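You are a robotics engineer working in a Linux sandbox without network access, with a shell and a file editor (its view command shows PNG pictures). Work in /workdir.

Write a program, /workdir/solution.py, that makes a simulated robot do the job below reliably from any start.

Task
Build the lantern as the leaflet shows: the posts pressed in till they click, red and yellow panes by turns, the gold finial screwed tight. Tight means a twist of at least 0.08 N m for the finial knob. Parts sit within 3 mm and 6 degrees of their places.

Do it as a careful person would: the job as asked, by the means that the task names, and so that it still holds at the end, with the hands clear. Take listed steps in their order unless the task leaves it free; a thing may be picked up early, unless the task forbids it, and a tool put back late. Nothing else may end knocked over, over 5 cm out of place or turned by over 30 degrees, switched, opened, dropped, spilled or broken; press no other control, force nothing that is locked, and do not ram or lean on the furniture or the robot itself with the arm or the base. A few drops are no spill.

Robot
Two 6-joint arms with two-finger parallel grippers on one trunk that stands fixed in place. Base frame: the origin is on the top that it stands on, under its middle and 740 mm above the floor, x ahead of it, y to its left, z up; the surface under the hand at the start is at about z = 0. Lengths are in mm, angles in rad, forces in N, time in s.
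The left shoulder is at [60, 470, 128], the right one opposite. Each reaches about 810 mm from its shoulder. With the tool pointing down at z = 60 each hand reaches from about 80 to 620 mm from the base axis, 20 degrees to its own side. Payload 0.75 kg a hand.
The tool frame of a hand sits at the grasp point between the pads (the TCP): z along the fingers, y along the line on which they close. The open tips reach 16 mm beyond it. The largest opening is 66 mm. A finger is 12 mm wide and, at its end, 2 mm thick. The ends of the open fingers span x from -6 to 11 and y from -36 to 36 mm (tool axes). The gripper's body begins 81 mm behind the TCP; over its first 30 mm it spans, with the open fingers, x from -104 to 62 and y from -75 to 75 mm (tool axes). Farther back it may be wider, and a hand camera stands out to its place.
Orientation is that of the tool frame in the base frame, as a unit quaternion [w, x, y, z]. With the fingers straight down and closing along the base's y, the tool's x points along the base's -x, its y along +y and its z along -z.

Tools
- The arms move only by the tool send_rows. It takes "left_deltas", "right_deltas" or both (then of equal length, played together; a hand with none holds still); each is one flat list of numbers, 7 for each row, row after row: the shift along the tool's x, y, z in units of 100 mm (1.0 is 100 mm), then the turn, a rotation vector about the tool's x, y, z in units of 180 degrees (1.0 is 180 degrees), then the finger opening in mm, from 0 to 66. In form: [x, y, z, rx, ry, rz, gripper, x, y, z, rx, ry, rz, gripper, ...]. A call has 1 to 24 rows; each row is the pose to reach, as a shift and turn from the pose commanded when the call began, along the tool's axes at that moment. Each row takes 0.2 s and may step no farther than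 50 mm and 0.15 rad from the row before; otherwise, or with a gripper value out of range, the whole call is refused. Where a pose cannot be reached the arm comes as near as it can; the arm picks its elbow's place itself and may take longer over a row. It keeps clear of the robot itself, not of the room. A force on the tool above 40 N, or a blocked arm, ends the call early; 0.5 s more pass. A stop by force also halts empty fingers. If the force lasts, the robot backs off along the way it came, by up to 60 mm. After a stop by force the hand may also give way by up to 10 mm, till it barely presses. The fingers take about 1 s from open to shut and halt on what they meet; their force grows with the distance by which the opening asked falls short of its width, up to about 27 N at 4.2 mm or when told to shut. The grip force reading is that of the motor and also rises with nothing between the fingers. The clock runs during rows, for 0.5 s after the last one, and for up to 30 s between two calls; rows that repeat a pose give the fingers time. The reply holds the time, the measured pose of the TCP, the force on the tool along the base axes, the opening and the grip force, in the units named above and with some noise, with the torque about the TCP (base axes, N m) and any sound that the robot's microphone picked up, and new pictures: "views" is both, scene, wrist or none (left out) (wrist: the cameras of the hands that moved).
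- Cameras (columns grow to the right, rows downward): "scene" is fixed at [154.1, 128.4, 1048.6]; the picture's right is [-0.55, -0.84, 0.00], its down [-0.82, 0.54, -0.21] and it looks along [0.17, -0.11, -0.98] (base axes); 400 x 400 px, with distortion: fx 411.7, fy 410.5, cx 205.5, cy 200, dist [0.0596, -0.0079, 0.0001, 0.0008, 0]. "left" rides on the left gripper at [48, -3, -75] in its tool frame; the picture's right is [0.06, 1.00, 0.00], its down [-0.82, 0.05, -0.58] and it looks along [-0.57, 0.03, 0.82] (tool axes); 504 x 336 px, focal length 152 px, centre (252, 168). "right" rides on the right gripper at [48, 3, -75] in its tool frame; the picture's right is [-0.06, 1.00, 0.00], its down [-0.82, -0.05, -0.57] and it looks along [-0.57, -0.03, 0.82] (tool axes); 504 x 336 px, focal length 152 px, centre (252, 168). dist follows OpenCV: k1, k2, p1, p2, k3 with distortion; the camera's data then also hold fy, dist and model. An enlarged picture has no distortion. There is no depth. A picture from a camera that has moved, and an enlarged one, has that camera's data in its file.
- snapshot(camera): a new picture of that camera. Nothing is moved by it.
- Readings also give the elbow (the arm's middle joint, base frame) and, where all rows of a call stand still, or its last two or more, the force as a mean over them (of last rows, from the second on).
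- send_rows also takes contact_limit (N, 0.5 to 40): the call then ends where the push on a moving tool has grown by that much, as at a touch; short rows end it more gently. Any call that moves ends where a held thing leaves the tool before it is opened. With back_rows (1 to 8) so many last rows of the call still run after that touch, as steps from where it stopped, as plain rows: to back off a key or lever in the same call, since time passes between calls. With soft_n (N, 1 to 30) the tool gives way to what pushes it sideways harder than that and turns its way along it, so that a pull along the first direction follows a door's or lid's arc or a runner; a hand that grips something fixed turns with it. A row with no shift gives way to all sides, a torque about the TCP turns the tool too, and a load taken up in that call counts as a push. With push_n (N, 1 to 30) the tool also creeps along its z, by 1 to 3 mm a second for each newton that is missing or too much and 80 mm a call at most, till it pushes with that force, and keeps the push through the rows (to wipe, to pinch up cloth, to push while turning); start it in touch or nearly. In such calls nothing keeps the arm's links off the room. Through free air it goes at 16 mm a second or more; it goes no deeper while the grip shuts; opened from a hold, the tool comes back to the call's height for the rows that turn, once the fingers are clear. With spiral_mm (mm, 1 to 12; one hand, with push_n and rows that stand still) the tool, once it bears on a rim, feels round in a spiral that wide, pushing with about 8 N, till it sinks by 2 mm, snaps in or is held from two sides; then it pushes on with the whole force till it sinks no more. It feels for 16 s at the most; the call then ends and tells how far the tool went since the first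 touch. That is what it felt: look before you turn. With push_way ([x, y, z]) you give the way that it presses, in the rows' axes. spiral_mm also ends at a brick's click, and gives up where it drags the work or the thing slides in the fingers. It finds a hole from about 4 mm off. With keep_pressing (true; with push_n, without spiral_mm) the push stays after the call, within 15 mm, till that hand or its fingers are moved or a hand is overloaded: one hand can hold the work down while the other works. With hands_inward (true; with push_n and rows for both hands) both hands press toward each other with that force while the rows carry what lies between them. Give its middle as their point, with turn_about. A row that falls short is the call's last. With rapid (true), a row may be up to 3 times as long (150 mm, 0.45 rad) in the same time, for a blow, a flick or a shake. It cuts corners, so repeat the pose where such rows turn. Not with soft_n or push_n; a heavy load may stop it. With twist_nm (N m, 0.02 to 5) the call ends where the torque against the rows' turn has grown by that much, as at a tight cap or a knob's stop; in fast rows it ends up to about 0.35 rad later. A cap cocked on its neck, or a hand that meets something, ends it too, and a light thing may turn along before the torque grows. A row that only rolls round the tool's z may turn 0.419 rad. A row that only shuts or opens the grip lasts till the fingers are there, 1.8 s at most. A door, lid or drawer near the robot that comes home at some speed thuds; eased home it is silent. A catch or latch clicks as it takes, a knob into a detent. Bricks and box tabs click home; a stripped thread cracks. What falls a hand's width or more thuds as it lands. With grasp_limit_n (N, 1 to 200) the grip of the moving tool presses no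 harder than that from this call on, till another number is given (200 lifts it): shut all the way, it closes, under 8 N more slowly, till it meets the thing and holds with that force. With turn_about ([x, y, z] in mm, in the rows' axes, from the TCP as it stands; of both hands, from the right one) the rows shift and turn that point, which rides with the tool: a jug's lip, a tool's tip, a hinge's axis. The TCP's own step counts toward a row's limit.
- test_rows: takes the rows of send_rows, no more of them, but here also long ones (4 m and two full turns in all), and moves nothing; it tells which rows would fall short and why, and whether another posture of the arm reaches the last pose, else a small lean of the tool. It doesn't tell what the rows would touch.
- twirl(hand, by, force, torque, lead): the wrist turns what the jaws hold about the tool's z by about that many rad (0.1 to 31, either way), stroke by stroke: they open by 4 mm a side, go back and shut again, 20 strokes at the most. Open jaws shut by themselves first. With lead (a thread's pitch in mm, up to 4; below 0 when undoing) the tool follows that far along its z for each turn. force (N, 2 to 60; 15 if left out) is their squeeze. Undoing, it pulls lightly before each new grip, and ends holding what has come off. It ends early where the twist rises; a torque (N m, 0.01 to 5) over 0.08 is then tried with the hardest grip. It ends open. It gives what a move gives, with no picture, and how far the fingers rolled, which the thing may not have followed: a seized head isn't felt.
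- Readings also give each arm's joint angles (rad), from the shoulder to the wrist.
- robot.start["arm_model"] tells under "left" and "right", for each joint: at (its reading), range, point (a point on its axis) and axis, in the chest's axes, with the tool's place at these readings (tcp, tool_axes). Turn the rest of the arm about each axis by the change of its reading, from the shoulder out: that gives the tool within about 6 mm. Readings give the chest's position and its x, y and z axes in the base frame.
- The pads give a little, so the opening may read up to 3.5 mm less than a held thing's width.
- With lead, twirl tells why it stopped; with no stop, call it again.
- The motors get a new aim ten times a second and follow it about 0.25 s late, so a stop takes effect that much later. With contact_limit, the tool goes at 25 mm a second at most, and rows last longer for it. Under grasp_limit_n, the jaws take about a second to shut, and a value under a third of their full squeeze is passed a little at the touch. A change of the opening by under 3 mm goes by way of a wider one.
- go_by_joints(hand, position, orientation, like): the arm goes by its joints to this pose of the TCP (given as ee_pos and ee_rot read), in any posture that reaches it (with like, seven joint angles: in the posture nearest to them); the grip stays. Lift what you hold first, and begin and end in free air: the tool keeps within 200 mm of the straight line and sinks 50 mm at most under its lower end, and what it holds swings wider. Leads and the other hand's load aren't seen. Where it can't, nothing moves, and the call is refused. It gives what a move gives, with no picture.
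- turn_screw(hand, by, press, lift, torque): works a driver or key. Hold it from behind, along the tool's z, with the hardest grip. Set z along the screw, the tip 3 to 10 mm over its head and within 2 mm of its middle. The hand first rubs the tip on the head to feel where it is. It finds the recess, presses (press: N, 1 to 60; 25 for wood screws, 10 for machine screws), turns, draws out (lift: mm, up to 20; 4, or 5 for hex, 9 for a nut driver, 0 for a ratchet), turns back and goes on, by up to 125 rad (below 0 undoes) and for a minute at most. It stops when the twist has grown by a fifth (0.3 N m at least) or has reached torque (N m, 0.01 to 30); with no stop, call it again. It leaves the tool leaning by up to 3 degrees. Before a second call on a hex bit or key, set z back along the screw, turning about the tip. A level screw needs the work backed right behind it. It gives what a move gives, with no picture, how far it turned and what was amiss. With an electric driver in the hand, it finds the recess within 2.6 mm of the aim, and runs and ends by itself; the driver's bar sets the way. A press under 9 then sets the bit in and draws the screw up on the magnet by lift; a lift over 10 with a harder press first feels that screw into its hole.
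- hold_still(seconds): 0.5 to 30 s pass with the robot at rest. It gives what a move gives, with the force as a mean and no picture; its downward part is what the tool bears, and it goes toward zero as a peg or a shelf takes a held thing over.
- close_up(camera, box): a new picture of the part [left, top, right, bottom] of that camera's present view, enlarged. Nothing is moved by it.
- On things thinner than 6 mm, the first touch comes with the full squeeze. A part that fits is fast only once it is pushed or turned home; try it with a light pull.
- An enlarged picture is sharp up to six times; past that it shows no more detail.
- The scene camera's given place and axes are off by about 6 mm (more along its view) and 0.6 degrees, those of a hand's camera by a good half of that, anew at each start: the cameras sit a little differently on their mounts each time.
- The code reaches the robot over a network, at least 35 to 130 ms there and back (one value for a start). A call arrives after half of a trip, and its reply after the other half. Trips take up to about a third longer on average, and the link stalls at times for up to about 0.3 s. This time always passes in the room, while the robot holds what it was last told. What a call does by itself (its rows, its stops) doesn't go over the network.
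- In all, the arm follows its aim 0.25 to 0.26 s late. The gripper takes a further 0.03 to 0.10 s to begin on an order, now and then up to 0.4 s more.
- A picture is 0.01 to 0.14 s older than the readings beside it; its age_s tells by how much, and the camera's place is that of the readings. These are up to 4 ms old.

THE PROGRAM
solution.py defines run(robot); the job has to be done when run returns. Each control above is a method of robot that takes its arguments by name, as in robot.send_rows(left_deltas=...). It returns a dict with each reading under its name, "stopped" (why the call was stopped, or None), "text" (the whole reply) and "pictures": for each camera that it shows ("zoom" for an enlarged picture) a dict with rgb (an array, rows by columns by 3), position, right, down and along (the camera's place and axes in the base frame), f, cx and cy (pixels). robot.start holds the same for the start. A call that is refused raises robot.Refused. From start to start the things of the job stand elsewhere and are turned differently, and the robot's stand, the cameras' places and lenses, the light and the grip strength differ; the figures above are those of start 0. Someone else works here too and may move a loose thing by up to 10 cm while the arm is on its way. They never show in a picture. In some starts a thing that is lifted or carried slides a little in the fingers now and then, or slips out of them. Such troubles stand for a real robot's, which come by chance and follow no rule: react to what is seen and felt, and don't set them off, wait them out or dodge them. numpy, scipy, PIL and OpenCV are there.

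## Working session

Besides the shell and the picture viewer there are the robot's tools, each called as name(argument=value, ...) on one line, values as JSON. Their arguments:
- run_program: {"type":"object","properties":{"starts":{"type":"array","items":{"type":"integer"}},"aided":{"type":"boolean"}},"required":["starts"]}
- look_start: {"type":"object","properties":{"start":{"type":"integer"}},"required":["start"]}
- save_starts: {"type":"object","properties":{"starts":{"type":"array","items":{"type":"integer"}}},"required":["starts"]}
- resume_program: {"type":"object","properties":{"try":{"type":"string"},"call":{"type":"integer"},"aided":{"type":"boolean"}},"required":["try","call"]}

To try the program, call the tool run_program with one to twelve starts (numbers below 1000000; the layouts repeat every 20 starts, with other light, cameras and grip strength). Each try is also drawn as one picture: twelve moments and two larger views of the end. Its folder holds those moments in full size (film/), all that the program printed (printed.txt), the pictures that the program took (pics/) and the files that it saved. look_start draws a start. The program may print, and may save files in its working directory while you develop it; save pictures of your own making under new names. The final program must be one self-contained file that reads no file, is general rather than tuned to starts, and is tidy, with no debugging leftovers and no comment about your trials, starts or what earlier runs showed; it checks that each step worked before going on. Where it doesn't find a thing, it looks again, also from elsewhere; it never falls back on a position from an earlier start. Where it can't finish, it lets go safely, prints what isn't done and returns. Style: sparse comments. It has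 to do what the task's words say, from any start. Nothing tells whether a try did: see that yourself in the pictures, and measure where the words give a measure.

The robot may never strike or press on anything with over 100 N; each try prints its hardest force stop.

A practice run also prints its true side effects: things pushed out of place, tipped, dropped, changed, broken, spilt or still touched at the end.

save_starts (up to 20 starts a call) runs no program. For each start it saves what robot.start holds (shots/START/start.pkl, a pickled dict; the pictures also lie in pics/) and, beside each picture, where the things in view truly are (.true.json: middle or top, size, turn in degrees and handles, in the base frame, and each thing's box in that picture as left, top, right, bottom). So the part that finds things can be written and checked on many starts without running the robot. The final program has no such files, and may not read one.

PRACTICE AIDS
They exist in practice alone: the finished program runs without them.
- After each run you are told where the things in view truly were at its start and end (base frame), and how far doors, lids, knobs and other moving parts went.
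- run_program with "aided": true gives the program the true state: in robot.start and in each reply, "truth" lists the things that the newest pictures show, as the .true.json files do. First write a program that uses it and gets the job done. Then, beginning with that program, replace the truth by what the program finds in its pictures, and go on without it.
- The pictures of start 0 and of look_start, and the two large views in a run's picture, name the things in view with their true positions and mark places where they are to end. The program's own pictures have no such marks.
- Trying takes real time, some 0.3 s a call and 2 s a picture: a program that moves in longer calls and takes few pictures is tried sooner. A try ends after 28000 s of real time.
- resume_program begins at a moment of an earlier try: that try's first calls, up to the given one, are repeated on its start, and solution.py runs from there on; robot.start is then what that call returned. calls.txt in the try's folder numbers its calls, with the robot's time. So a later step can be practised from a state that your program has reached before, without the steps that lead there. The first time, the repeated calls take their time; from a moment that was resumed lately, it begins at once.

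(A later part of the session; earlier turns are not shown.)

```bash
cd /workdir/dev; cat parts/20_vision.py parts/30_shapes.py
```

```text
# ---------------------------------------------------------------- edges

# An edge sample is a row: point, tangent, outward direction, and the weights of
# red, green and blue whose sum rises outward (all zero: any contrast).
ANY = (0, 0, 0)
REDDER = (1, 0, 0)
GREYER = (-0.5, 0, 0.5)
LESS_GOLD = (0, -0.5, 0.5)
LESS_BRASS = (-0.2, -0.3, 0.5)
LESS_GREEN = (0.3, -0.6, 0.3)
BRIGHTER = (0.33, 0.34, 0.33)
DARKER = (-0.33, -0.34, -0.33)


def segment(a, b, outward, rise, spacing=4.0, trim=1.0):
    a, b = np.array(a, float), np.array(b, float)
    length = norm(b - a)
    along = np.linspace(trim, length - trim, max(2, int(length / spacing)))[:, None]
    tangent = (b - a) / length
    return np.c_[a + along * tangent, np.tile(np.r_[tangent, outward, rise], (len(along), 1))]


def outline(corners, rise, spacing=4.0, trim=1.0):
    corners = np.array(corners, float)
    middle = corners.mean(0)
    return np.vstack([segment(a, b, (a + b) / 2 - middle, rise, spacing, trim)
                      for a, b in zip(corners, np.roll(corners, -1, 0))])


def hexagon(radius, z=0.0):
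    return np.array([polar(radius, k * SIXTH, z) for k in range(6)])


def arc(middle, radius, rise, n=16, toward=0.0, half=np.pi):
    a = toward + half * (2 * np.arange(n) + 1 - n) / n
    out = np.c_[np.cos(a), np.sin(a), 0 * a]
    return np.c_[middle + radius * out, np.cross(UP, out), out, np.tile(rise, (n, 1))]


def flanks(eye, low, high, rise, spacing=4.0):
    """The two outlines of an upright cone or cylinder between two (radius, z)."""
    toward = np.arctan2(eye[1], eye[0])
    slope = (high[0] - low[0]) / (high[1] - low[1])
    spread = np.arccos(np.clip((low[0] + slope * (eye[2] - low[1])) / norm(eye[:2]), -1, 1))
    return np.vstack([segment(polar(low[0], a, low[1]), polar(high[0], a, high[1]),
                              polar(1, a), rise, spacing, 0.5)
                      for a in (toward - spread, toward + spread)])


def lathe(eye, profile, rise, spacing):
    """The outline of a turned body with this profile of (radius, z)."""
    radii, heights = np.array(profile, float).T
    edges = np.vstack([arc((0, 0, z), r, rise, int(2 * np.pi * r / spacing) + 4) for r, z in profile]
                      + [flanks(eye, a, b, rise, spacing) for a, b in zip(profile, profile[1:])])
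    z = np.r_[heights, np.arange(heights[0], heights[-1], 0.5)]
    along = (z - eye[2]) / (edges[:, 2:3] - eye[2])
    off_axis = norm(eye[:2] + along[..., None] * (edges[:, None, :2] - eye[:2]))
    return edges[(off_axis - np.interp(z, heights, radii)).min(1) > -0.05]


def prism(eye, corners, height, rise, spacing):
    """The outline of a convex upright prism on these corners."""
    ends = np.roll(corners, -1, 0)
    outward = np.cross(ends - corners, UP)
    outward /= norm(outward)[:, None]
    facing = ((eye - corners) * outward).sum(1) > 0
    top, edges = UP * height, []
    for k, (a, b) in enumerate(zip(corners, ends)):
        edges.append(segment(a, b, -UP, rise, spacing) if facing[k]
                     else segment(a + top, b + top, outward[k], rise, spacing))
        if facing[k] != facing[k - 1]:
            edges.append(segment(a, a + top, outward[k - facing[k]], rise, spacing))
    return np.vstack(edges)


def moved(T, edges):
    R = T[:3, :3].T
    return np.c_[apply(T, edges[:, :3]), edges[:, 3:6] @ R, edges[:, 6:9] @ R, edges[:, 9:]]


class View:
    """A picture and the camera's pose; `covered` marks what the hand hides."""

    def __init__(self, picture, T=None):
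        self.rgb = picture["rgb"]
        self.light = (self.rgb.astype(np.float32) / 255) ** 2.2
        self.f = picture["f"]
        self.centre = np.array([picture["cx"], picture["cy"]]) - 0.5
        self.size = np.array(self.rgb.shape[1::-1])
        self.T = camera_pose(picture) if T is None else T
        self.covered = np.zeros(self.rgb.shape[:2], np.uint8)

    def pixels(self, P):
        X = apply(inv(self.T), P)
        return np.where(X[..., 2:] > 3, self.centre + self.f * X[..., :2] / np.maximum(X[..., 2:], 3), -1e4)

    def sample(self, image, uv, outside=0.0):
        uv = np.clip(uv, -1e4, 1e4).astype(np.float32)
        return cv2.remap(image, uv[..., 0], uv[..., 1], cv2.INTER_LINEAR, borderValue=outside)

    def cover(self, P, margin=3):
        uv = self.pixels(P)
        uv = uv[uv[:, 0] != -1e4]
        if len(uv) > 2:
            hull = cv2.convexHull(np.clip(uv, -2e4, 2e4).astype(np.int32))
            cv2.fillConvexPoly(self.covered, hull, 255)
            cv2.polylines(self.covered, [hull], True, 255, 2 * margin)

    def without(self, things):
        """The same view with these things marked as covering it."""
        view = copy.copy(self)
        view.covered = self.covered.copy()
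        for thing in things:
            for hull in thing.kind.hulls:
                view.cover(apply(thing.T, hull))
        return view

    def shows(self, P, border=3):
        uv = self.pixels(P)
        inside = ((uv > border) & (uv < self.size - border - 1)).all(-1)
        return inside & (self.sample(self.covered, uv[None])[0] == 0)

    def find_edges(self, edges, reach):
        """For each sample: the picture's nearest matching edge, its normal, and its strength."""
        uv = self.pixels(edges[:, :3])
        along = self.pixels(edges[:, :3] + 0.05 * edges[:, 3:6]) - uv
        along /= norm(along)[:, None] + 1e-12
        normal = along[:, ::-1] * (-1, 1)
        out = self.pixels(edges[:, :3] + 0.01 * edges[:, 6:9]) - uv
        normal *= np.where((out * normal).sum(1) < 0, -1, 1)[:, None]
        s = np.arange(-reach - 3, reach + 3.1, 0.5)
        line = uv[:, None] + s[:, None] * normal[:, None]
        profile = sum(self.sample(self.light, line + k * along[:, None]) for k in (-1.5, 0, 1.5)) / 3
        level = gaussian_filter1d(profile, 8, axis=1) + 0.008
        slope = gaussian_filter1d(profile, 1.8, axis=1, order=1)
        rise = edges[:, None, 9:]

        def rate(change):
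            return np.where(rise.any(2), (change * rise).sum(2), norm(change) / 1.7)

        score = rate(slope / level[:, [len(s) // 2]])
        peaks = np.zeros_like(score)
        is_peak = (score[:, 1:-1] >= score[:, :-2]) & (score[:, 1:-1] > score[:, 2:])
        peaks[:, 1:-1] = np.where(is_peak, rate(slope / level)[:, 1:-1], 0)
        ranked = np.minimum(peaks, 0.5 * peaks + 0.05) * np.exp(-(s / reach) ** 2) * (abs(s) <= reach)
        best, k = np.clip(ranked.argmax(1), 1, len(s) - 2), np.arange(len(edges))
        a, b, c = score[k, best - 1], score[k, best], score[k, best + 1]
        offset = s[best] + np.clip(0.25 * (a - c) / np.minimum(a - 2 * b + c, -1e-9), -0.5, 0.5)
        return uv + offset[:, None] * normal, normal, peaks[k, best] * (ranked[k, best] > 0)


class Fit:
    """A pose fitted to the edges in some sights, each a view and a shape.

    `doubt` is the spread of the guess (shift and turn along its own axes, or a covariance);
    `slack` is how far, in mm, the edges are looked for at first.
    """

    def __init__(self, sights, guess, doubt, slack, start=None):
        doubt = np.array(doubt, float)
        prior = np.linalg.inv(np.diag(doubt ** 2) if doubt.ndim == 1 else doubt)
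        self.T = guess if start is None else start
        for shrink in (1, 0.7, 0.45, 0.25, 0.1, 0):
            found = [self.match(view, shape, slack * shrink) for view, shape in sights]
            for _ in range(3):
                self.info, pull = np.zeros((6, 6)), np.zeros(6)
                self.seen = self.good = 0
                for match in found:
                    pull += self.weigh(*match)
                pull += prior @ gap_between(guess, self.T)
                self.T = self.T @ step(-np.linalg.solve(self.info + prior, pull))
        self.share = self.good / max(self.seen, 1)
        off = gap_between(guess, self.T)
        self.merit = self.good - 0.5 * off @ prior @ off
        self.doubt = np.linalg.inv(self.info + prior)

    def match(self, view, shape, slack):
        eye = apply(inv(self.T), view.T[:3, 3])
        edges = shape(eye)
        edges = edges[view.shows(apply(self.T, edges[:, :3]))]
        if not len(edges):
            return view, edges[:, :3], np.zeros((0, 2)), np.zeros((0, 2)), np.zeros(0), 1
        reach = max(2.5, slack * view.f / np.median(norm(edges[:, :3] - eye)))
        return (view, edges[:, :3], *view.find_edges(moved(self.T, edges), reach), reach)

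    def weigh(self, view, points, target, normal, strength, reach):
        C = inv(view.T) @ self.T
        X = apply(C, points)
        X[:, 2] = np.maximum(X[:, 2], 3)
        miss = ((view.centre + view.f * X[:, :2] / X[:, 2:] - target) * normal).sum(1)
        push = np.c_[normal, -(normal * X[:, :2]).sum(1) / X[:, 2]] * view.f / X[:, 2:] @ C[:3, :3]
        J = np.c_[push, np.cross(points, push)]
        weight = np.clip(strength / 0.04 - 0.25, 0, 1) / (1 + (miss / (0.4 * reach)) ** 2) ** 2
        weight *= (2.5 / reach) ** 0.5
        self.info += J.T @ (J * weight[:, None])
        self.seen += len(points)
        self.good += int(((abs(miss) < 1.2) & (strength > 0.02)).sum())
        return J.T @ (weight * miss)


def best_fit(sights, guess, doubt, slack, starts=()):
    return max((Fit(sights, guess, doubt, slack, start) for start in [guess, *starts]), key=lambda fit: fit.merit)


# ---------------------------------------------------------------- shapes

BASE_TOP = 30.0
HOLE_RING = 68.0
SLOT_RING = HOLE_RING * np.cos(SIXTH / 2)


def rectangle(half_x, half_y, z=0.0):
    return np.array([(half_x, half_y, z), (-half_x, half_y, z),
                     (-half_x, -half_y, z), (half_x, -half_y, z)])


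def hole_place(k):
    return flat(*polar(HOLE_RING, k * SIXTH), k * SIXTH)


def slot_place(k):
    return flat(*polar(SLOT_RING, (k + 0.5) * SIXTH), (k + 0.5) * SIXTH)


BASE_EDGES = np.vstack(
    [arc(hole_place(k)[:3, 3], 4.3, REDDER, 12) for k in range(6)]
    + [outline(apply(slot_place(k), rectangle(2.8, 25.45)), REDDER) for k in range(6)]
    + [arc(np.zeros(3), 19.7, ANY, 24), outline(hexagon(88), ANY, 6, 3)])


def base_edges(eye):
    return BASE_EDGES


def finger_edges(gap):
    corners = np.array([(11.29, 10.02, 0), (7.78, 1.62, 18.39), (8.23, -0.07, 17.25),
                        (-1.68, -0.15, 17.16), (-8.11, 1.67, 0)]) + (0, gap / 2, 0)
    sides = [(0, (0, 1, 0)), (2, (0, -1, 0)), (3, (-1, -1, 0))]
    return np.vstack([segment(corners[i] * flip, corners[i + 1] * flip, out * flip, BRIGHTER, 1.5)
                      for i, out in sides for flip in (np.ones(3), np.array([1, -1, 1]))])


def post_edges(eye):
    near = np.arctan2(eye[1], eye[0])
    return np.vstack([flanks(eye, (7.33, 28), (7.33, 116), ANY, 5),
                      flanks(eye, (7.33, 122), (7.33, 133), ANY, 3),
                      arc((0, 0, 11), 7.33, ANY, 11, near, 1.2),
                      arc((0, 0, 26.7), 7.33, DARKER, 11, near, 1.2),
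                      arc((0, 0, 120.8), 7.33, DARKER, 9, near, 1.2),
                      arc((0, 0, 133), 7.33, ANY, 16, near, 2.4),
                      arc((0, 0, 133), 3.7, LESS_GOLD, 6, near, 1.2),
                      flanks(eye, (3.7, 133), (3.7, 138.3), LESS_GOLD, 1.5),
                      flanks(eye, (3.7, 138.3), (1.25, 145.5), LESS_GOLD, 1.5),
                      arc((0, 0, 145.5), 1.25, LESS_GOLD, 3, near + np.pi, 1.0)])


def crown_edges(places):
    """The shape made by the tops of posts that stand at these places."""
    def edges(eye):
        tops = np.vstack([moved(T, post_edges(apply(inv(T), eye))) for T in places])
        return tops[tops[:, 2] > 105]
    return edges


def pane_edges(eye):
    ends = [segment((-2.5, y, z), (2.5, y, z), out, rise, 0.6, 0.6) for y in (-25, 25)
            for z, out, rise in ((132, (0, y, 0), ANY), (2.7, -UP, GREYER)) if z > 99 or y * eye[1] > 625]
    return np.vstack([prism(eye, rectangle(2.5, 25, 2.7), 129.3, GREYER, 3), *ends])


def candle_edges(eye):
    near = np.arctan2(eye[1], eye[0])
    return np.vstack([flanks(eye, (19.1, 3), (19.1, 54), ANY, 4), arc((0, 0, 54.6), 19, ANY, 14, near, 1.6),
                      arc((0, 0, 56), 16.6, ANY, 24), arc((0, 0, 0), 19.1, ANY, 12, near, 1.0),
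                      lathe(eye, [(4.1, 59), (0.85, 71)], GREYER, 2.5)])


FRAME_EDGES = np.vstack([outline(hexagon(89.6, 14), ANY, 6, 3), outline(hexagon(52, 14), ANY, 5, 3)]
                        + [arc(polar(HOLE_RING, k * SIXTH, 14), 4.85, ANY, 10) for k in range(6)])


def frame_edges(eye):
    return FRAME_EDGES


ROOF_EDGES = np.vstack(
    [outline(hexagon(84.3, 12.5), GREYER, 5, 4), outline(hexagon(16.1, 59.7), ANY, 4, 2)]
    + [moved(flat(0, 0, 0, k * SIXTH), segment((r0, y, z0), (r1, y, z1), (0, y, 0), LESS_GREEN, 7, 3))
       for k in range(6) for y in (-1.05, 1.05)
       for r0, z0, r1, z1 in ((84.3, 13, 45.2, 22.1), (45.2, 22.1, 16.5, 40.4))])


def roof_edges(eye):
    sight = eye - ROOF_EDGES[:, :3]
    share = np.clip(-(ROOF_EDGES[:, :2] * sight[:, :2]).sum(1) / norm(sight[:, :2]) ** 2, 0, 1)
    nearest = ROOF_EDGES[:, :3] + share[:, None] * sight
    hidden = (share > 0) & (norm(nearest[:, :2]) < np.interp(nearest[:, 2], (22, 40, 66, 67), (45, 18, 18, -1)))
    return ROOF_EDGES[~hidden | (ROOF_EDGES[:, 2] > 59)]


def finial_edges(eye):
    profile = [(11.5, 0), (11.5, 10), (10.8, 10.5), (13.4, 14), (13.4, 26), (6, 32.5), (7, 36.5), (2, 43)]
    return lathe(eye, profile, LESS_BRASS, 2.0)


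def ring_of(radius, n, *rest):
    return [(*polar(radius, 2 * np.pi * k / n)[:2], *rest) for k in range(n)]


def rings(radius, n, *heights):
    return [point for z in heights for point in ring_of(radius, n, z)]


def hex_rings(*sizes):
    """Points along hexagons given as (radius, z)."""
    return [a + (b - a) * s for size in sizes for s in (0, 0.25, 0.5, 0.75)
            for a, b in zip(hexagon(*size), np.roll(hexagon(*size), 1, 0))]


def grasps(point, heading, leans, best=5):
    """Tool poses in a part's frame, the pads on `point`, each with what speaks against it."""
    return [(pointing(point, heading, lean * DEG) @ pose(-PADS), ((lean - best) / 22) ** 2) for lean in leans]


class Kind:
    """What is known of a sort of part.

    solids: upright cylinders (x, y, radius, bottom, top) that fill it
    folds: the number of turns about its axis that leave it the same
    marks: points that have its tint, and points around it that have not
    rest: its height as laid out
    width, opening: the fingers' gap on it, and around it
    brink: how far over their grip the fingers just clear it
    entry: how far it goes into its seat from the first touch
    """

    def __init__(self, name, edges, solids, folds, tint=None, marks=(), rest=0.0,
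                 grips=(), width=0, opening=0, brink=0, entry=0):
        self.name, self.edges, self.folds, self.tint, self.marks, self.rest = name, edges, folds, tint, marks, rest
        self.grips, self.width, self.opening, self.brink, self.entry = grips, width, opening, brink, entry
        self.solids = np.array(solids, float)
        self.height = self.solids[:, 4].max()
        self.turns = np.array([flat(0, 0, 0, 2 * np.pi * k / folds) for k in range(folds)])
        balls = []
        for x, y, r, low, high in solids:
            inset = min(r, (high - low) / 2)
            n = 1 + int(np.ceil((high - low - 2 * inset) / max(r, 12)))
            balls += [(x, y, z, r) for z in np.linspace(low + inset, high - inset, n)]
        self.balls = np.array(balls)
        self.hulls = [np.array([polar(r * 1.04, a, z) + (x, y, 0) for z in (low, high)
                                for a in np.arange(12) * np.pi / 6]) for x, y, r, low, high in solids]


def board(name, half_x, half_y, sockets):
    """A wooden stand with these edges of sockets in its top."""
    def edges(eye):
        return np.vstack([prism(eye, rectangle(half_x, half_y), 17, GREYER, 5), *sockets])

    return Kind(name, edges, [(x, y, 24, 0, 17) for x in np.linspace(17 - half_x, half_x - 17, 5)
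                              for y in np.linspace(17 - half_y, half_y - 17, 5)], 2)


POST_SOCKETS = [(x, y) for x in (-26, 26) for y in (-52, 0, 52)]
PANE_SOCKETS = [(x, y) for x in (-45, 0, 45) for y in (-40, 40)]
BASE = Kind("base", base_edges, [(0, 0, 90, -BASE_TOP, 0)], 6, rest=BASE_TOP)
HOLDER = board("post holder", 47.4, 74.9, [arc((x, y, 17), 4.7, BRIGHTER, 12) for x, y in POST_SOCKETS])
RACK = board("pane rack", 64.9, 79.9,
             [outline(rectangle(3, 26.1, 17) + (x, y, 0), BRIGHTER, 5) for x, y in PANE_SOCKETS])
CANDLE = Kind("candle", candle_edges, [(0, 0, 19, 0, 56), (0, 0, 4.5, 56, 72)], 24,
              "cream", (rings(12, 8, 10, 30, 50), rings(32, 12, 10, 50)),
              grips=grasps((0, 0, 32), 0, range(0, 50, 7)), width=38, opening=58, brink=50, entry=12)
POST = Kind("post", post_edges, [(0, 0, 4, 0, 10), (0, 0, 7.5, 10, 134), (0, 0, 4, 134, 146)], 24,
            "brown", (rings(0, 1, 39, 69, 99, 124), rings(18, 8, 69, 124)), rest=6,
            grips=grasps((0, 0, 108), 0, range(12, 45, 6)), width=15, opening=30, brink=50, entry=11)
PANE = Kind("pane", pane_edges, [(0, y, 3.2, 0, 132) for y in np.linspace(-22, 22, 7)], 2,
            None, ([(0, y, z) for y in (-20, 0, 20) for z in (25, 75, 125)],
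                   [(0, y, z) for y in (-31, 31) for z in (25, 75, 125)]
                   + [(x, y, z) for y in (-15, 15) for x, z in ((-12, 125), (0, 145), (12, 125))]), rest=5,
            grips=grasps((0, 0, 112), np.pi / 2, range(0, 40, 7), 14), width=5, opening=30, brink=34, entry=12)
FRAME = Kind("frame", frame_edges, ring_of(69, 18, 18, 0, 14), 6,
             "brown", (hex_rings((58, 15), (84, 15)), hex_rings((36, 5), (102, 5))),
             grips=[grip for turn in (-1, 1) for grip in
                    grasps(polar(61.5, SIXTH / 2, 10.5), (0.5 + 1.5 * turn) * SIXTH, range(0, 30, 7))],
             width=33, opening=52, brink=22, entry=13)
ROOF = Kind("roof", roof_edges, ring_of(66, 18, 16, 0, 18) + [(0, 0, 50, 0, 26), (0, 0, 30, 20, 38),
                                                              (0, 0, 16, 35, 60), (0, 0, 3, 60, 70)], 6,
            "red", (hex_rings((40, 25), (79, 10)), hex_rings((91, 10))),
            grips=grasps((0, 0, 52), 0, range(0, 36, 7)), width=28, opening=48, brink=34, entry=9)
FINIAL = Kind("finial", finial_edges, [(0, 0, 13.5, 0, 43)], 24,
              "yellow", (rings(7, 6, 5, 15, 25), rings(26, 12, 5, 25)),
              grips=grasps((0, 0, 21), 0, range(0, 50, 7)), width=27, opening=48, brink=36, entry=10)


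class Thing:
    def __init__(self, kind, T=None, tint=None):
        self.kind, self.tint = kind, tint or kind.tint
        self.T = pose(UP * kind.rest) if T is None else T
        self.seat, self.placed = None, False
        self.sunk = 12.0 if kind is PANE else -np.inf

    @property
    def carrier(self):
        return self.seat and self.seat.carrier

    def rests_on(self, other):
        return self.carrier is not None and (self.carrier is other or self.carrier.rests_on(other))

    def edges(self, eye):
        edges = self.kind.edges(eye)
        return edges[edges[:, 2] > self.sunk]

    def points(self, grow=0.0):
        P = np.vstack(self.kind.hulls)
        return apply(self.T, P + grow * np.sign(P - P.mean(0)))

    def middle(self):
        return apply(self.T, UP * self.kind.height / 2)

    def solids(self):
        S = self.kind.solids
        return np.c_[apply(self.T, S[:, :3] * (1, 1, 0))[:, :2], S[:, 2], S[:, 3:] + self.T[2, 3]]
```

```bash
cd /workdir/dev; cat parts/40_room.py parts/50_spot.py parts/60_job.py
```

```text
# ---------------------------------------------------------------- free ways

FIXTURES = [(0, 0, 3000, -100, 0), (0, 0, 45, 0, 1000), (60, 470, 115, 0, 210), (60, -470, 115, 0, 210)]


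def hand_balls(gap):
    """Spheres (x, y, z, radius) that outline the hand."""
    finger = np.vstack([np.linspace(a, b, 10) for a, b in zip(FINGER[:4], FINGER[4:])])
    finger = np.c_[finger + (0, gap / 2, 0), np.zeros(len(finger))]
    rail = [(x, y, -93, 14) for x in (-18, 0, 18) for y in np.linspace(-62, 62, 7)]
    cameras = [(48, y, -80, 16) for y in (-10, 10)] + [(x, 0, -115, 32) for x in (-75, -40, 30)]
    return np.vstack([finger, finger * (1, -1, 1, 1), rail, cameras,
                      [(0, 0, z, 42) for z in (-140, -170, -200)]])


class Room:
    """Distances from an arm, and what it holds, to the things around it."""

    def __init__(self, arm, solids, gap, loaded=False):
        self.arm, self.solids, self.balls = arm, solids, hand_balls(gap)
        if loaded:
            balls = arm.load.kind.balls
            self.balls = np.vstack([self.balls, np.c_[apply(arm.hold, balls[:, :3]), balls[:, 3]]])

    def lowest(self, tool):
        return (tool[..., 2, :3] @ self.balls[:, :3].T - self.balls[:, 3]).min(-1) + tool[..., 2, 3]

    def clearance(self, tool):
        """The least distance for each of these tool poses."""
        P = self.balls[:, :3] @ tool[..., :3, :3].swapaxes(-1, -2) + tool[..., None, :3, 3]
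        points = P.reshape(-1, 3)
        x, y, r, low, high = self.solids.T
        near = ((x + r > points[:, 0].min() - 70) & (x - r < points[:, 0].max() + 70)
                & (y + r > points[:, 1].min() - 70) & (y - r < points[:, 1].max() + 70))
        x, y, r, low, high = self.solids[near].T
        aside = np.hypot(P[..., :1] - x, P[..., 1:2] - y) - r
        above = np.maximum(P[..., 2:] - high, low - P[..., 2:])
        away = np.where((aside > 0) & (above > 0), np.hypot(aside, above), np.maximum(aside, above))
        return (away.min(-1) - self.balls[:, 3]).min(-1)

    def way(self, goal, floor):
        """Corners of a free joint path from here to the goal, over `floor` but for its ends."""
        for margin, widening in ((16, 0.2), (10, 0.1), (5, 0.02)):
            corners = self.search(goal, floor, margin, widening)
            if corners:
                return corners
        raise Trouble(f"no free way for the {self.arm.hand} arm")

    def search(self, goal, floor, margin, widening):
        """A lazy roadmap; near its ends the path may be as tight as they are."""
        arm, rng = self.arm, np.random.default_rng(margin)
        nodes = [arm.q, goal]
        ends = arm.tool(np.array(nodes))
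        end_room, end_low = self.clearance(ends), self.lowest(ends)
        known = {}
        for q, T, low in zip(nodes[:], ends, end_low):
            if low < floor:
                shifts = [UP * (floor + 8 - low)] + [polar(90, yaw_of(T) + k * np.pi / 4, (floor - low) * 0.8)
                                                     for k in range(8)]
                near = [arm.reach(pose(shift) @ T, q) for shift in shifts if self.clearance(pose(shift) @ T) > 5]
                nodes += [q for q in near if q is not None]

        def free(a, b):
            reach = abs(b - a) @ (600, 550, 400, 300, 330, 150)
            tool = arm.tool(np.linspace(a, b, int(reach / 14) + 2))
            off = tool[:, None, :3, 3] - ends[:, :3, 3]
            least = np.minimum((end_low - 4 + 2.5 * widening * norm(off[..., :2])).min(1), floor)
            need = np.minimum((end_room - 1.5 + widening * norm(off)).min(1), margin)
            return (self.lowest(tool) >= least).all() and all(
                (self.clearance(tool[i:i + 12]) >= need[i:i + 12]).all() for i in range(0, len(tool), 12))

        for _ in range(5):
            probes = apply_all(arm.tool(np.array(nodes)), [(0, 0, 100), (0, 80, -100), (0, -80, -100)])
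            length = norm(probes[:, None] - probes).mean(-1) + 40
            for (i, j), ok in known.items():
                if not ok:
                    length[i, j] = length[j, i] = 0
            while True:
                before = dijkstra(length, indices=1, return_predecessors=True)[1]
                if before[0] < 0:
                    break
                route = [0]
                while route[-1] != 1:
                    route.append(before[route[-1]])
                for i, j in zip(route, route[1:]):
                    if (i, j) not in known:
                        known[i, j] = known[j, i] = free(nodes[i], nodes[j])
                    if not known[i, j]:
                        length[i, j] = length[j, i] = 0
                        break
                else:
                    return [nodes[i] for i in route]
            for _ in range(24):
                share = np.clip(rng.uniform(-0.6, 1.6), 0, 1)
                q = arm.q + (goal - arm.q) * share
                T = arm.tool(q)
                rise = rng.uniform(0, 190)
                T[:3, 3] += UP * rise - polar(rng.uniform(0, 1.3) ** 2 * rise, arm.heading(T[:3, 3]))
                T[:2, 3] += rng.normal(0, 30, 2) * (rng.random() < 0.6)
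                q = arm.reach(T, q)
                if q is not None and self.clearance(T) > min(margin, end_room.min() + 4):
                    nodes.append(q)
        return None


def apply_all(T, P):
    return np.asarray(P, float) @ T[:, :3, :3].swapaxes(1, 2) + T[:, None, :3, 3]


# ---------------------------------------------------------------- spotting

LEAFLET_SLOPE = 1.8


def spot_base(view, around, reach):
    """The best guess at the base, from the dark hexagon of its slots."""
    pitch = 1.5
    g = np.arange(-reach - 85, reach + 85, pitch)
    grid = around + np.stack([*np.meshgrid(g, g), np.zeros((len(g), len(g)))], -1)
    image = view.sample(np.log(view.rgb[..., 0].astype(np.float32) + 20), view.pixels(grid), 4.5)
    image = cv2.morphologyEx(image, cv2.MORPH_BLACKHAT, np.ones((9, 9), np.uint8))
    image = cv2.GaussianBlur(np.minimum(image, 0.6), (0, 0), 1.2)
    found = []
    for scale in (0.94, 1, 1.06):
        for yaw in np.arange(0, SIXTH, 3 * DEG):
            mask = np.zeros((111, 111), np.float32)
            corners = apply(flat(55, 55, 0, yaw), hexagon(HOLE_RING * scale / pitch))[:, :2]
            cv2.polylines(mask, [corners.round().astype(np.int32)], True, 1, 3)
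            match = cv2.matchTemplate(image, cv2.GaussianBlur(mask, (0, 0), 1.2), cv2.TM_CCOEFF_NORMED)
            _, score, _, (i, j) = cv2.minMaxLoc(match)
            found.append((score, scale, yaw, i, j))
    _, scale, yaw, i, j = max(found)
    eye = view.T[:3, 3]
    return flat(*(eye + (grid[j + 55, i + 55] - eye) / scale), yaw)


def ramp(x, zero, one):
    return np.clip((x - zero) / (one - zero), 0, 1)


def log_colours(view):
    return np.log(cv2.GaussianBlur(view.rgb.astype(np.float32), (0, 0), 0.8) + 12)


def tints(view):
    """How much each pixel looks like each material, judged against the table's colour."""
    colours = log_colours(view) - view.table
    light = colours[..., 1]
    red, yellow = colours[..., 0] - light, light - colours[..., 2]
    return {"brown": ramp(red, 0.05, 0.15) * ramp(red, 0.75, 0.55) * ramp(light, -0.3, -0.7) * ramp(yellow, 0.45, 0.3),
            "red": ramp(red, 0.4, 0.65),
            "yellow": ramp(yellow, 0.36, 0.55) * ramp(red, 0.6, 0.4),
            "cream": ramp(np.hypot(red - 0.07, yellow - 0.145), 0.065, 0.035) * ramp(light, -0.9, -0.6),
            "table": ramp(np.hypot(red, yellow), 0.05, 0.025) * ramp(light, -1.3, -0.9)}


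def table_grid(low, high, pitch):
    x, y = np.meshgrid(*(np.arange(a, b, pitch) for a, b in zip(low[:2], high[:2])))
    return np.stack([x, y, 0 * x], -1)


class Survey:
    """Several views of a stretch of the table, in which parts are found by colour and shape."""

    def __init__(self, views, low, high):
        self.views, self.low, self.high = views, low, high
        self.tints = [tints(view) for view in views]

    def discount(self, things):
        self.views = [view.without(things) for view in self.views]

    def seen(self, P, tint):
        """For each view: whether it shows these points, and how much they have the tint."""
        uvs = [view.pixels(P) for view in self.views]
        return (np.array([view.sample(255 - view.covered, uv) == 255 for view, uv in zip(self.views, uvs)]),
                np.array([view.sample(maps[tint], uv) for view, maps, uv in zip(self.views, self.tints, uvs)]))

    def layer(self, P, tint):
        shown, values = self.seen(P, tint)
        weights = shown / (1 + (norm(P - [[[view.T[:3, 3]]] for view in self.views]) / 450) ** 4)
        return ((weights * values).sum(0) / (weights.sum(0) + 0.1)).astype(np.float32)

    def find(self, group, span):
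        """The score and the pose, turned by up to `span`, at which these things show best."""
        marks = {}
        for thing in group:
            inside, around = (apply(thing.T, points) for points in thing.kind.marks)
            sets = [(thing.tint, inside, 1), (thing.tint, around, -1)]
            if thing.kind in (CANDLE, FINIAL):
                sets = [(thing.tint, inside, 0.7), (thing.tint, around, -0.7), ("table", around * (1, 1, 0), 0.3)]
            for tint, points, weight in sets:
                for x, y, z in points:
                    marks.setdefault((tint, 5 * round(z / 5)), []).append((x, y, weight / len(points) / len(group)))
        marks = {key: np.array(mark) for key, mark in marks.items()}
        turns = np.arange(-span, span + 1e-6, 7.5 * DEG)
        T = self.match(marks, self.low, self.high, 5.0, turns)[1]
        margin = 15 + max(norm(mark[:, :2]).max() for mark in marks.values())
        turns = yaw_of(T) + np.arange(-6, 6.1, 1.5) * DEG * (span > 0)
        return self.match(marks, T[:3, 3] - margin, T[:3, 3] + margin, 1.5, np.unique(turns))

    def match(self, marks, low, high, pitch, turns):
        grid = table_grid(low, high, pitch)
        layers = {(tint, z): self.layer(grid + UP * z, tint) for tint, z in marks}
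        half = int(max(norm(mark[:, :2]).max() for mark in marks.values()) / pitch) + 1
        found = []
        for turn in turns:
            score = 0
            for key, mark in marks.items():
                cells = (apply(flat(0, 0, 0, turn), mark)[:, :2] / pitch).round().astype(int) + half
                kernel = np.zeros((2 * half + 1,) * 2, np.float32)
                np.add.at(kernel, (cells[:, 1], cells[:, 0]), mark[:, 2])
                score = score + cv2.filter2D(layers[key], -1, kernel, borderType=cv2.BORDER_CONSTANT)
            _, top, _, (i, j) = cv2.minMaxLoc(cv2.GaussianBlur(score, (0, 0), 2.2 / pitch))
            found.append((top, flat(*grid[j, i], turn)))
        return max(found, key=lambda match: match[0])

    def clutter(self, known, pitch=16.0):
        """Upright cylinders over all that is neither bare table nor among the known ones."""
        grid = table_grid(self.low, self.high, pitch)
        solid = (norm(grid[..., None, :2] - known[:, :2]) > known[:, 2] + 25).all(-1)
        heights = np.zeros(solid.shape)
        for z in range(0, 300, 20):
            shown, table = self.seen(grid + UP * z, "table")
            solid &= shown.any(0) & ((shown * table).max(0) < 0.7)
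            if z == 0:
                solid = binary_opening(solid, np.ones((2, 2)))
            heights[solid] = z + 25
        depth = pitch * maximum_filter1d(np.cumsum(heights > 0, axis=1), 7, axis=0)
        heights = np.minimum(heights, 70 + LEAFLET_SLOPE * depth)
        cells = grid[heights > 0]
        return np.c_[cells[:, :2], np.full(len(cells), 0.8 * pitch), cells[:, 2], heights[heights > 0]]


# ---------------------------------------------------------------- the job

ERROR_SPREAD = np.array([0.01, 0.01, 0.01, 0.05, 0.05, 0.05, 1.2, 0.6, 2, 0.01, 0.01, 0.01, 2, 2, 3])
TABLE_CORNERS = np.array([-50.0, -580.0]), np.array([780.0, 540.0])
LOOKOUTS = [(330, 110, 290, 0, 20), (440, 250, 270, -35, 5), (330, 340, 290, -10, 20),
            (170, 250, 290, 0, 0), (230, 150, 290, 40, 0)]
LEAST_SCORE = {PANE: 0.25, POST: 0.3, ROOF: 0.45, FRAME: 0.4, CANDLE: 0.45, FINIAL: 0.55}
TIGHT = 0.18
PECKS = [(0, 0)] + ring_of(1.0, 6) + ring_of(2.0, 10)


class Seat:
    """Where a part goes: a pose on the part that carries it, or on the table.

    sort: whether the part just rests there, clicks in, or is set on a stud
    aside: how far out along the seat's x the part comes in from
    """

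    def __init__(self, carrier, T, sort="rest", aside=0.0):
        self.carrier, self.local, self.sort, self.aside = carrier, T, sort, aside

    @property
    def T(self):
        return self.carrier.T @ self.local if self.carrier else self.local

    def approach(self, kind):
        return self.T[:3, 0] * self.aside + UP * (kind.entry + 20)


class Job:
    def __init__(self, robot):
        self.arms = [Arm(robot, hand) for hand in ("left", "right")]
        self.things, self.decoys = [], []
        self.clutter = np.zeros((0, 5))
        self.base = self.busy = None
        self.floor = 175.0

    def all(self, kind, placed=False):
        return [thing for thing in self.things if thing.kind is kind and thing.placed == placed]

    # ------------------------------------------------------------ moving

    def solids(self, without=None):
        return np.vstack([FIXTURES, self.clutter] + [t.solids() for t in self.things if t is not without])

    def room(self, arm, gap=None):
        return Room(arm, self.solids(arm.load), arm.gap if gap is None else gap, arm.load is not None)

    def travel(self, arm, goal, grip=None):
        if self.busy not in (None, arm):
            self.park(self.busy)
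        self.busy = arm
        q = arm.reach(goal) if goal.ndim == 2 else goal
        if q is None:
            raise Trouble(f"out of the {arm.hand} arm's reach")
        room = self.room(arm, max(grip or 0, arm.gap))
        if room.clearance(arm.tool(q)) < 0:
            raise Trouble(f"no room for the {arm.hand} hand")
        arm.follow(arm.spaced(room.way(q, self.floor), 40), grip)
        arm.fix_aim()

    def travel_to_best(self, arm, tools, cost, grip=None):
        """Goes to the cheapest of these tool poses that is free and within reach."""
        cost = cost + arm.strain(tools)
        room = self.room(arm, max(grip or 0, arm.gap))
        for k in np.argsort(cost)[:np.isfinite(cost).sum()]:
            q = arm.reach(tools[k]) if room.clearance(tools[k]) > 16 else None
            if q is not None:
                return self.travel(arm, q, grip)
        raise Trouble(f"the {arm.hand} hand finds no place to go")

    def park(self, arm, grip=None):
        T = pointing((290, arm.side * 410, 290), -arm.side * 0.3)
        if norm((arm.tool() - T)[:3, 3]) > 15:
            self.travel(arm, T, grip)
        self.busy = None

    def overlook(self, arm, middle, height, turn=0.0):
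        """Goes to where the camera has a good view of this point."""
        views = np.array([(lean, aside) for lean in range(0, 50, 10) for aside in range(-60, 61, 30)]) * DEG
        tools = [pointing(middle, arm.heading(middle) + aside, lean) for lean, aside in views]
        tools = np.array([T @ pose((8, 0, (height - middle[2]) / T[2, 2])) for T in tools])
        self.travel_to_best(arm, tools, 2 * views[:, 0] ** 2 + 2 * (views[:, 1] - turn) ** 2, FULL_OPEN)

    def rise(self, arm, by):
        """Straight up, as far as the arm reaches."""
        for share in (1, 0.7, 0.4):
            T = raised(arm.tool(), by * share)
            if arm.reach(T, arm.q) is not None:
                return arm.glide(T, 10)

    # ------------------------------------------------------------ calibrating

    def find_fingers(self, arm):
        """Sees where the camera sits against the fingers."""
        starts = [pose((x, y, z)) for x in (-5, 0, 5) for y in (-4, 0, 4) for z in (-8, 0, 8)]
        for x, y in ((290, 410), (250, 150), (180, 300), (330, 250)):
            self.travel(arm, pointing((x, arm.side * y, 290), -arm.side * 0.3), 44)
            view = arm.look(apply(arm.tool(), [(0, y, z) for y in (-42, 42) for z in (-5, 30)]))
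            view.T, view.covered = arm.mount, 0 * view.covered
            edges = finger_edges(arm.gap)
            fit = best_fit([(view, lambda eye: edges)], np.eye(4), (6, 6, 8, 1e-4, 1e-4, 1e-4), 4, starts)
            if fit.share > 0.7:
                arm.lens = inv(fit.T) @ arm.mount
                arm.error[6:9] = gap_between(arm.mount, arm.lens)[:3]
                return
        raise Trouble(f"cannot make out the {arm.hand} fingers")

    def sight_base(self, view, around, reach):
        fit = best_fit([(view, base_edges)], spot_base(view, around, reach), (20, 20, 20, 0.1, 0.1, 0.1), 7)
        return fit if fit.share > 0.7 and fit.seen > 150 else None

    def find_base(self, arm):
        for x, y in ((300, -40), (400, -40), (200, -40), (300, -170), (300, 100)):
            middle = np.array([x, y, BASE_TOP])
            self.overlook(arm, middle + (30, 0, 0), 260)
            fit = self.sight_base(arm.look(middle + hexagon(200)), middle, 140)
            if fit:
                return np.r_[fit.T[:2, 3], BASE_TOP]
        raise Trouble("the base is not to be seen")

    def study_base(self, arm, middle):
        """Sights the base from many sides, to calibrate the arm and to learn the table's colour."""
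        sightings, colours = [], []
        for turn, lean, aside in ((0, 0, 0), (85, 0, 0), (30, 22, 30), (0, 40, 0), (-30, 22, -30),
                                  (-85, 0, 0), (-140, -12, 0), (10, 15, 0)):
            heading = arm.heading(middle)
            for more in (0, 8, 16, 24):
                T = pointing(middle, heading + turn * arm.side * DEG, lean * DEG)
                T[:3, :3] = rot(polar(-more * DEG, heading + np.pi / 2)) @ T[:3, :3]
                q = arm.reach(T @ pose((8, aside, (215 - middle[2]) / T[2, 2])))
                if q is not None:
                    break
            else:
                continue
            self.travel(arm, q, FULL_OPEN)
            view = arm.look(Thing(BASE, pose(middle)).points(15))
            fit = self.sight_base(view, middle, 60)
            if fit:
                sightings.append((view, inv(view.T) @ fit.T))
                ring = apply(fit.T, rings(115, 40, -BASE_TOP))
                colours += list(view.sample(log_colours(view), view.pixels(ring)[None])[0][view.shows(ring)])
        if len(sightings) < 4:
            raise Trouble(f"the {arm.hand} camera does not see the base")
        arm.table = np.median(colours, 0)
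        self.calibrate(arm, sightings)

    def calibrate(self, arm, sightings):
        """Fits the joints' offsets and the camera's mount so that all sightings of the base agree."""
        mean = np.r_[np.zeros(6), gap_between(arm.mount, arm.lens)[:3], np.zeros(6)]
        known = self.base is not None
        start = self.base.T if known else sightings[0][0].T @ sightings[0][1]
        start = np.array([*start[:2, 3], yaw_of(start)])

        def misses(x):
            error, (bx, by, yaw) = mean + x[:15] * ERROR_SPREAD, start + x[15:] * (not known)
            out = [x[:15], x[15:] * 1e-3]
            for view, seen in sightings:
                T = arm.camera(view.q, error) @ seen
                T = T @ flat(0, 0, 0, -SIXTH * round((yaw_of(T) - yaw) / SIXTH))
                out.append(gap_between(flat(bx, by, BASE_TOP, yaw), T) / (0.3, 0.3, 0.5, 0.003, 0.003, 0.002))
            return np.concatenate(out)

        x = least_squares(misses, np.zeros(18), loss="soft_l1", f_scale=2).x
        arm.error = mean + x[:15] * ERROR_SPREAD
        tips = pose(PADS)
        arm.lens = tips @ pose(R=arm.mount[:3, :3] @ rot(arm.error[9:12]) @ arm.lens[:3, :3].T) @ inv(tips) @ arm.lens
        if not known:
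            bx, by, yaw = start + x[15:]
            self.base = Thing(BASE, flat(bx, by, BASE_TOP, yaw))
            self.things.append(self.base)

    # ------------------------------------------------------------ finding the parts

    def look_around(self, arm, shift=(0, 0, 0)):
        views = []
        for x, y, z, heading, lean in LOOKOUTS:
            T = pointing(np.add((x, arm.side * y, z), shift), arm.side * heading * DEG, lean * DEG)
            if arm.reach(T) is not None and self.room(arm, FULL_OPEN).clearance(T) > 10:
                self.travel(arm, T, FULL_OPEN)
                views.append(arm.look())
        return views

    def get_ready(self):
        for arm in self.arms:
            self.park(arm, 44)
        views, middle = [], None
        for arm in self.arms[::-1]:
            self.find_fingers(arm)
            middle = self.find_base(arm) if middle is None else middle
            self.study_base(arm, middle)
            views += self.look_around(arm)
        for shift in ((60, 0, -20), (-40, -50, 0), None):
            missing = self.take_stock(views)
            if missing is None:
                self.floor = 80.0
                return
            if shift is None:
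                raise Trouble(f"the {missing.name} is not to be seen")
            views += [view for arm in self.arms for view in self.look_around(arm, shift)]

    def take_stock(self, views):
        """Finds all parts and obstacles in these views; gives the kind that it misses, if any."""
        survey, found = Survey(views, *TABLE_CORNERS), [self.base]
        survey.discount(found)
        panes = [Thing(PANE, flat(x, y, PANE.rest), "red" if y > 0 else "yellow") for x, y in PANE_SOCKETS]
        posts = [Thing(POST, flat(x, y, POST.rest)) for x, y in POST_SOCKETS]
        for group, stand, span in ((panes, [Thing(RACK)], 180), (posts, [Thing(HOLDER)], 90),
                                   ([Thing(ROOF)], [], 30), ([Thing(FRAME)], [], 30),
                                   ([Thing(CANDLE)], [], 0), ([Thing(FINIAL)], [], 0)):
            score, T = survey.find(group, span * DEG)
            if score < LEAST_SCORE[group[0].kind]:
                return group[0].kind
            for thing in group if stand else []:
                thing.seat = Seat(stand[0], thing.T)
            for thing in group + stand:
                thing.T = T @ thing.T
            survey.discount(group + stand)
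            found += group + stand
        self.things = found
        self.clutter = survey.clutter(np.vstack([FIXTURES[1:]] + [thing.solids() for thing in found]))
        return None

    def search_for(self, arm, thing):
        """Looks for a part that is not where it was: nearby first, then all over."""
        kind, middle = thing.kind, thing.T[:3, 3] * (1, 1, 0)
        stand = [thing.carrier] if thing.carrier else []
        group = [t for t in self.things if t is thing or t.carrier in stand]
        span = 30 * DEG if len(group) > 2 or kind in (FRAME, ROOF) else 0
        layout = [Thing(kind, pose(-middle) @ t.T, t.tint) for t in group]
        views = []
        for wide in (False, True):
            if wide:
                views += [view for each in self.arms for view in self.look_around(each)]
            for turn in () if wide else (-50, 0, 50):
                self.overlook(arm, middle, 260, turn * DEG)
                views.append(arm.look())
            survey = Survey(views, *(TABLE_CORNERS if wide else (middle - 230, middle + 230)))
            survey.discount([t for t in self.things + self.decoys if t not in group + stand])
            score, T = survey.find(layout, span)
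            if score > LEAST_SCORE[kind]:
                for t in group + stand:
                    t.T = T @ pose(-middle) @ t.T
                return
        raise Trouble(f"the {kind.name} is not to be seen")
```

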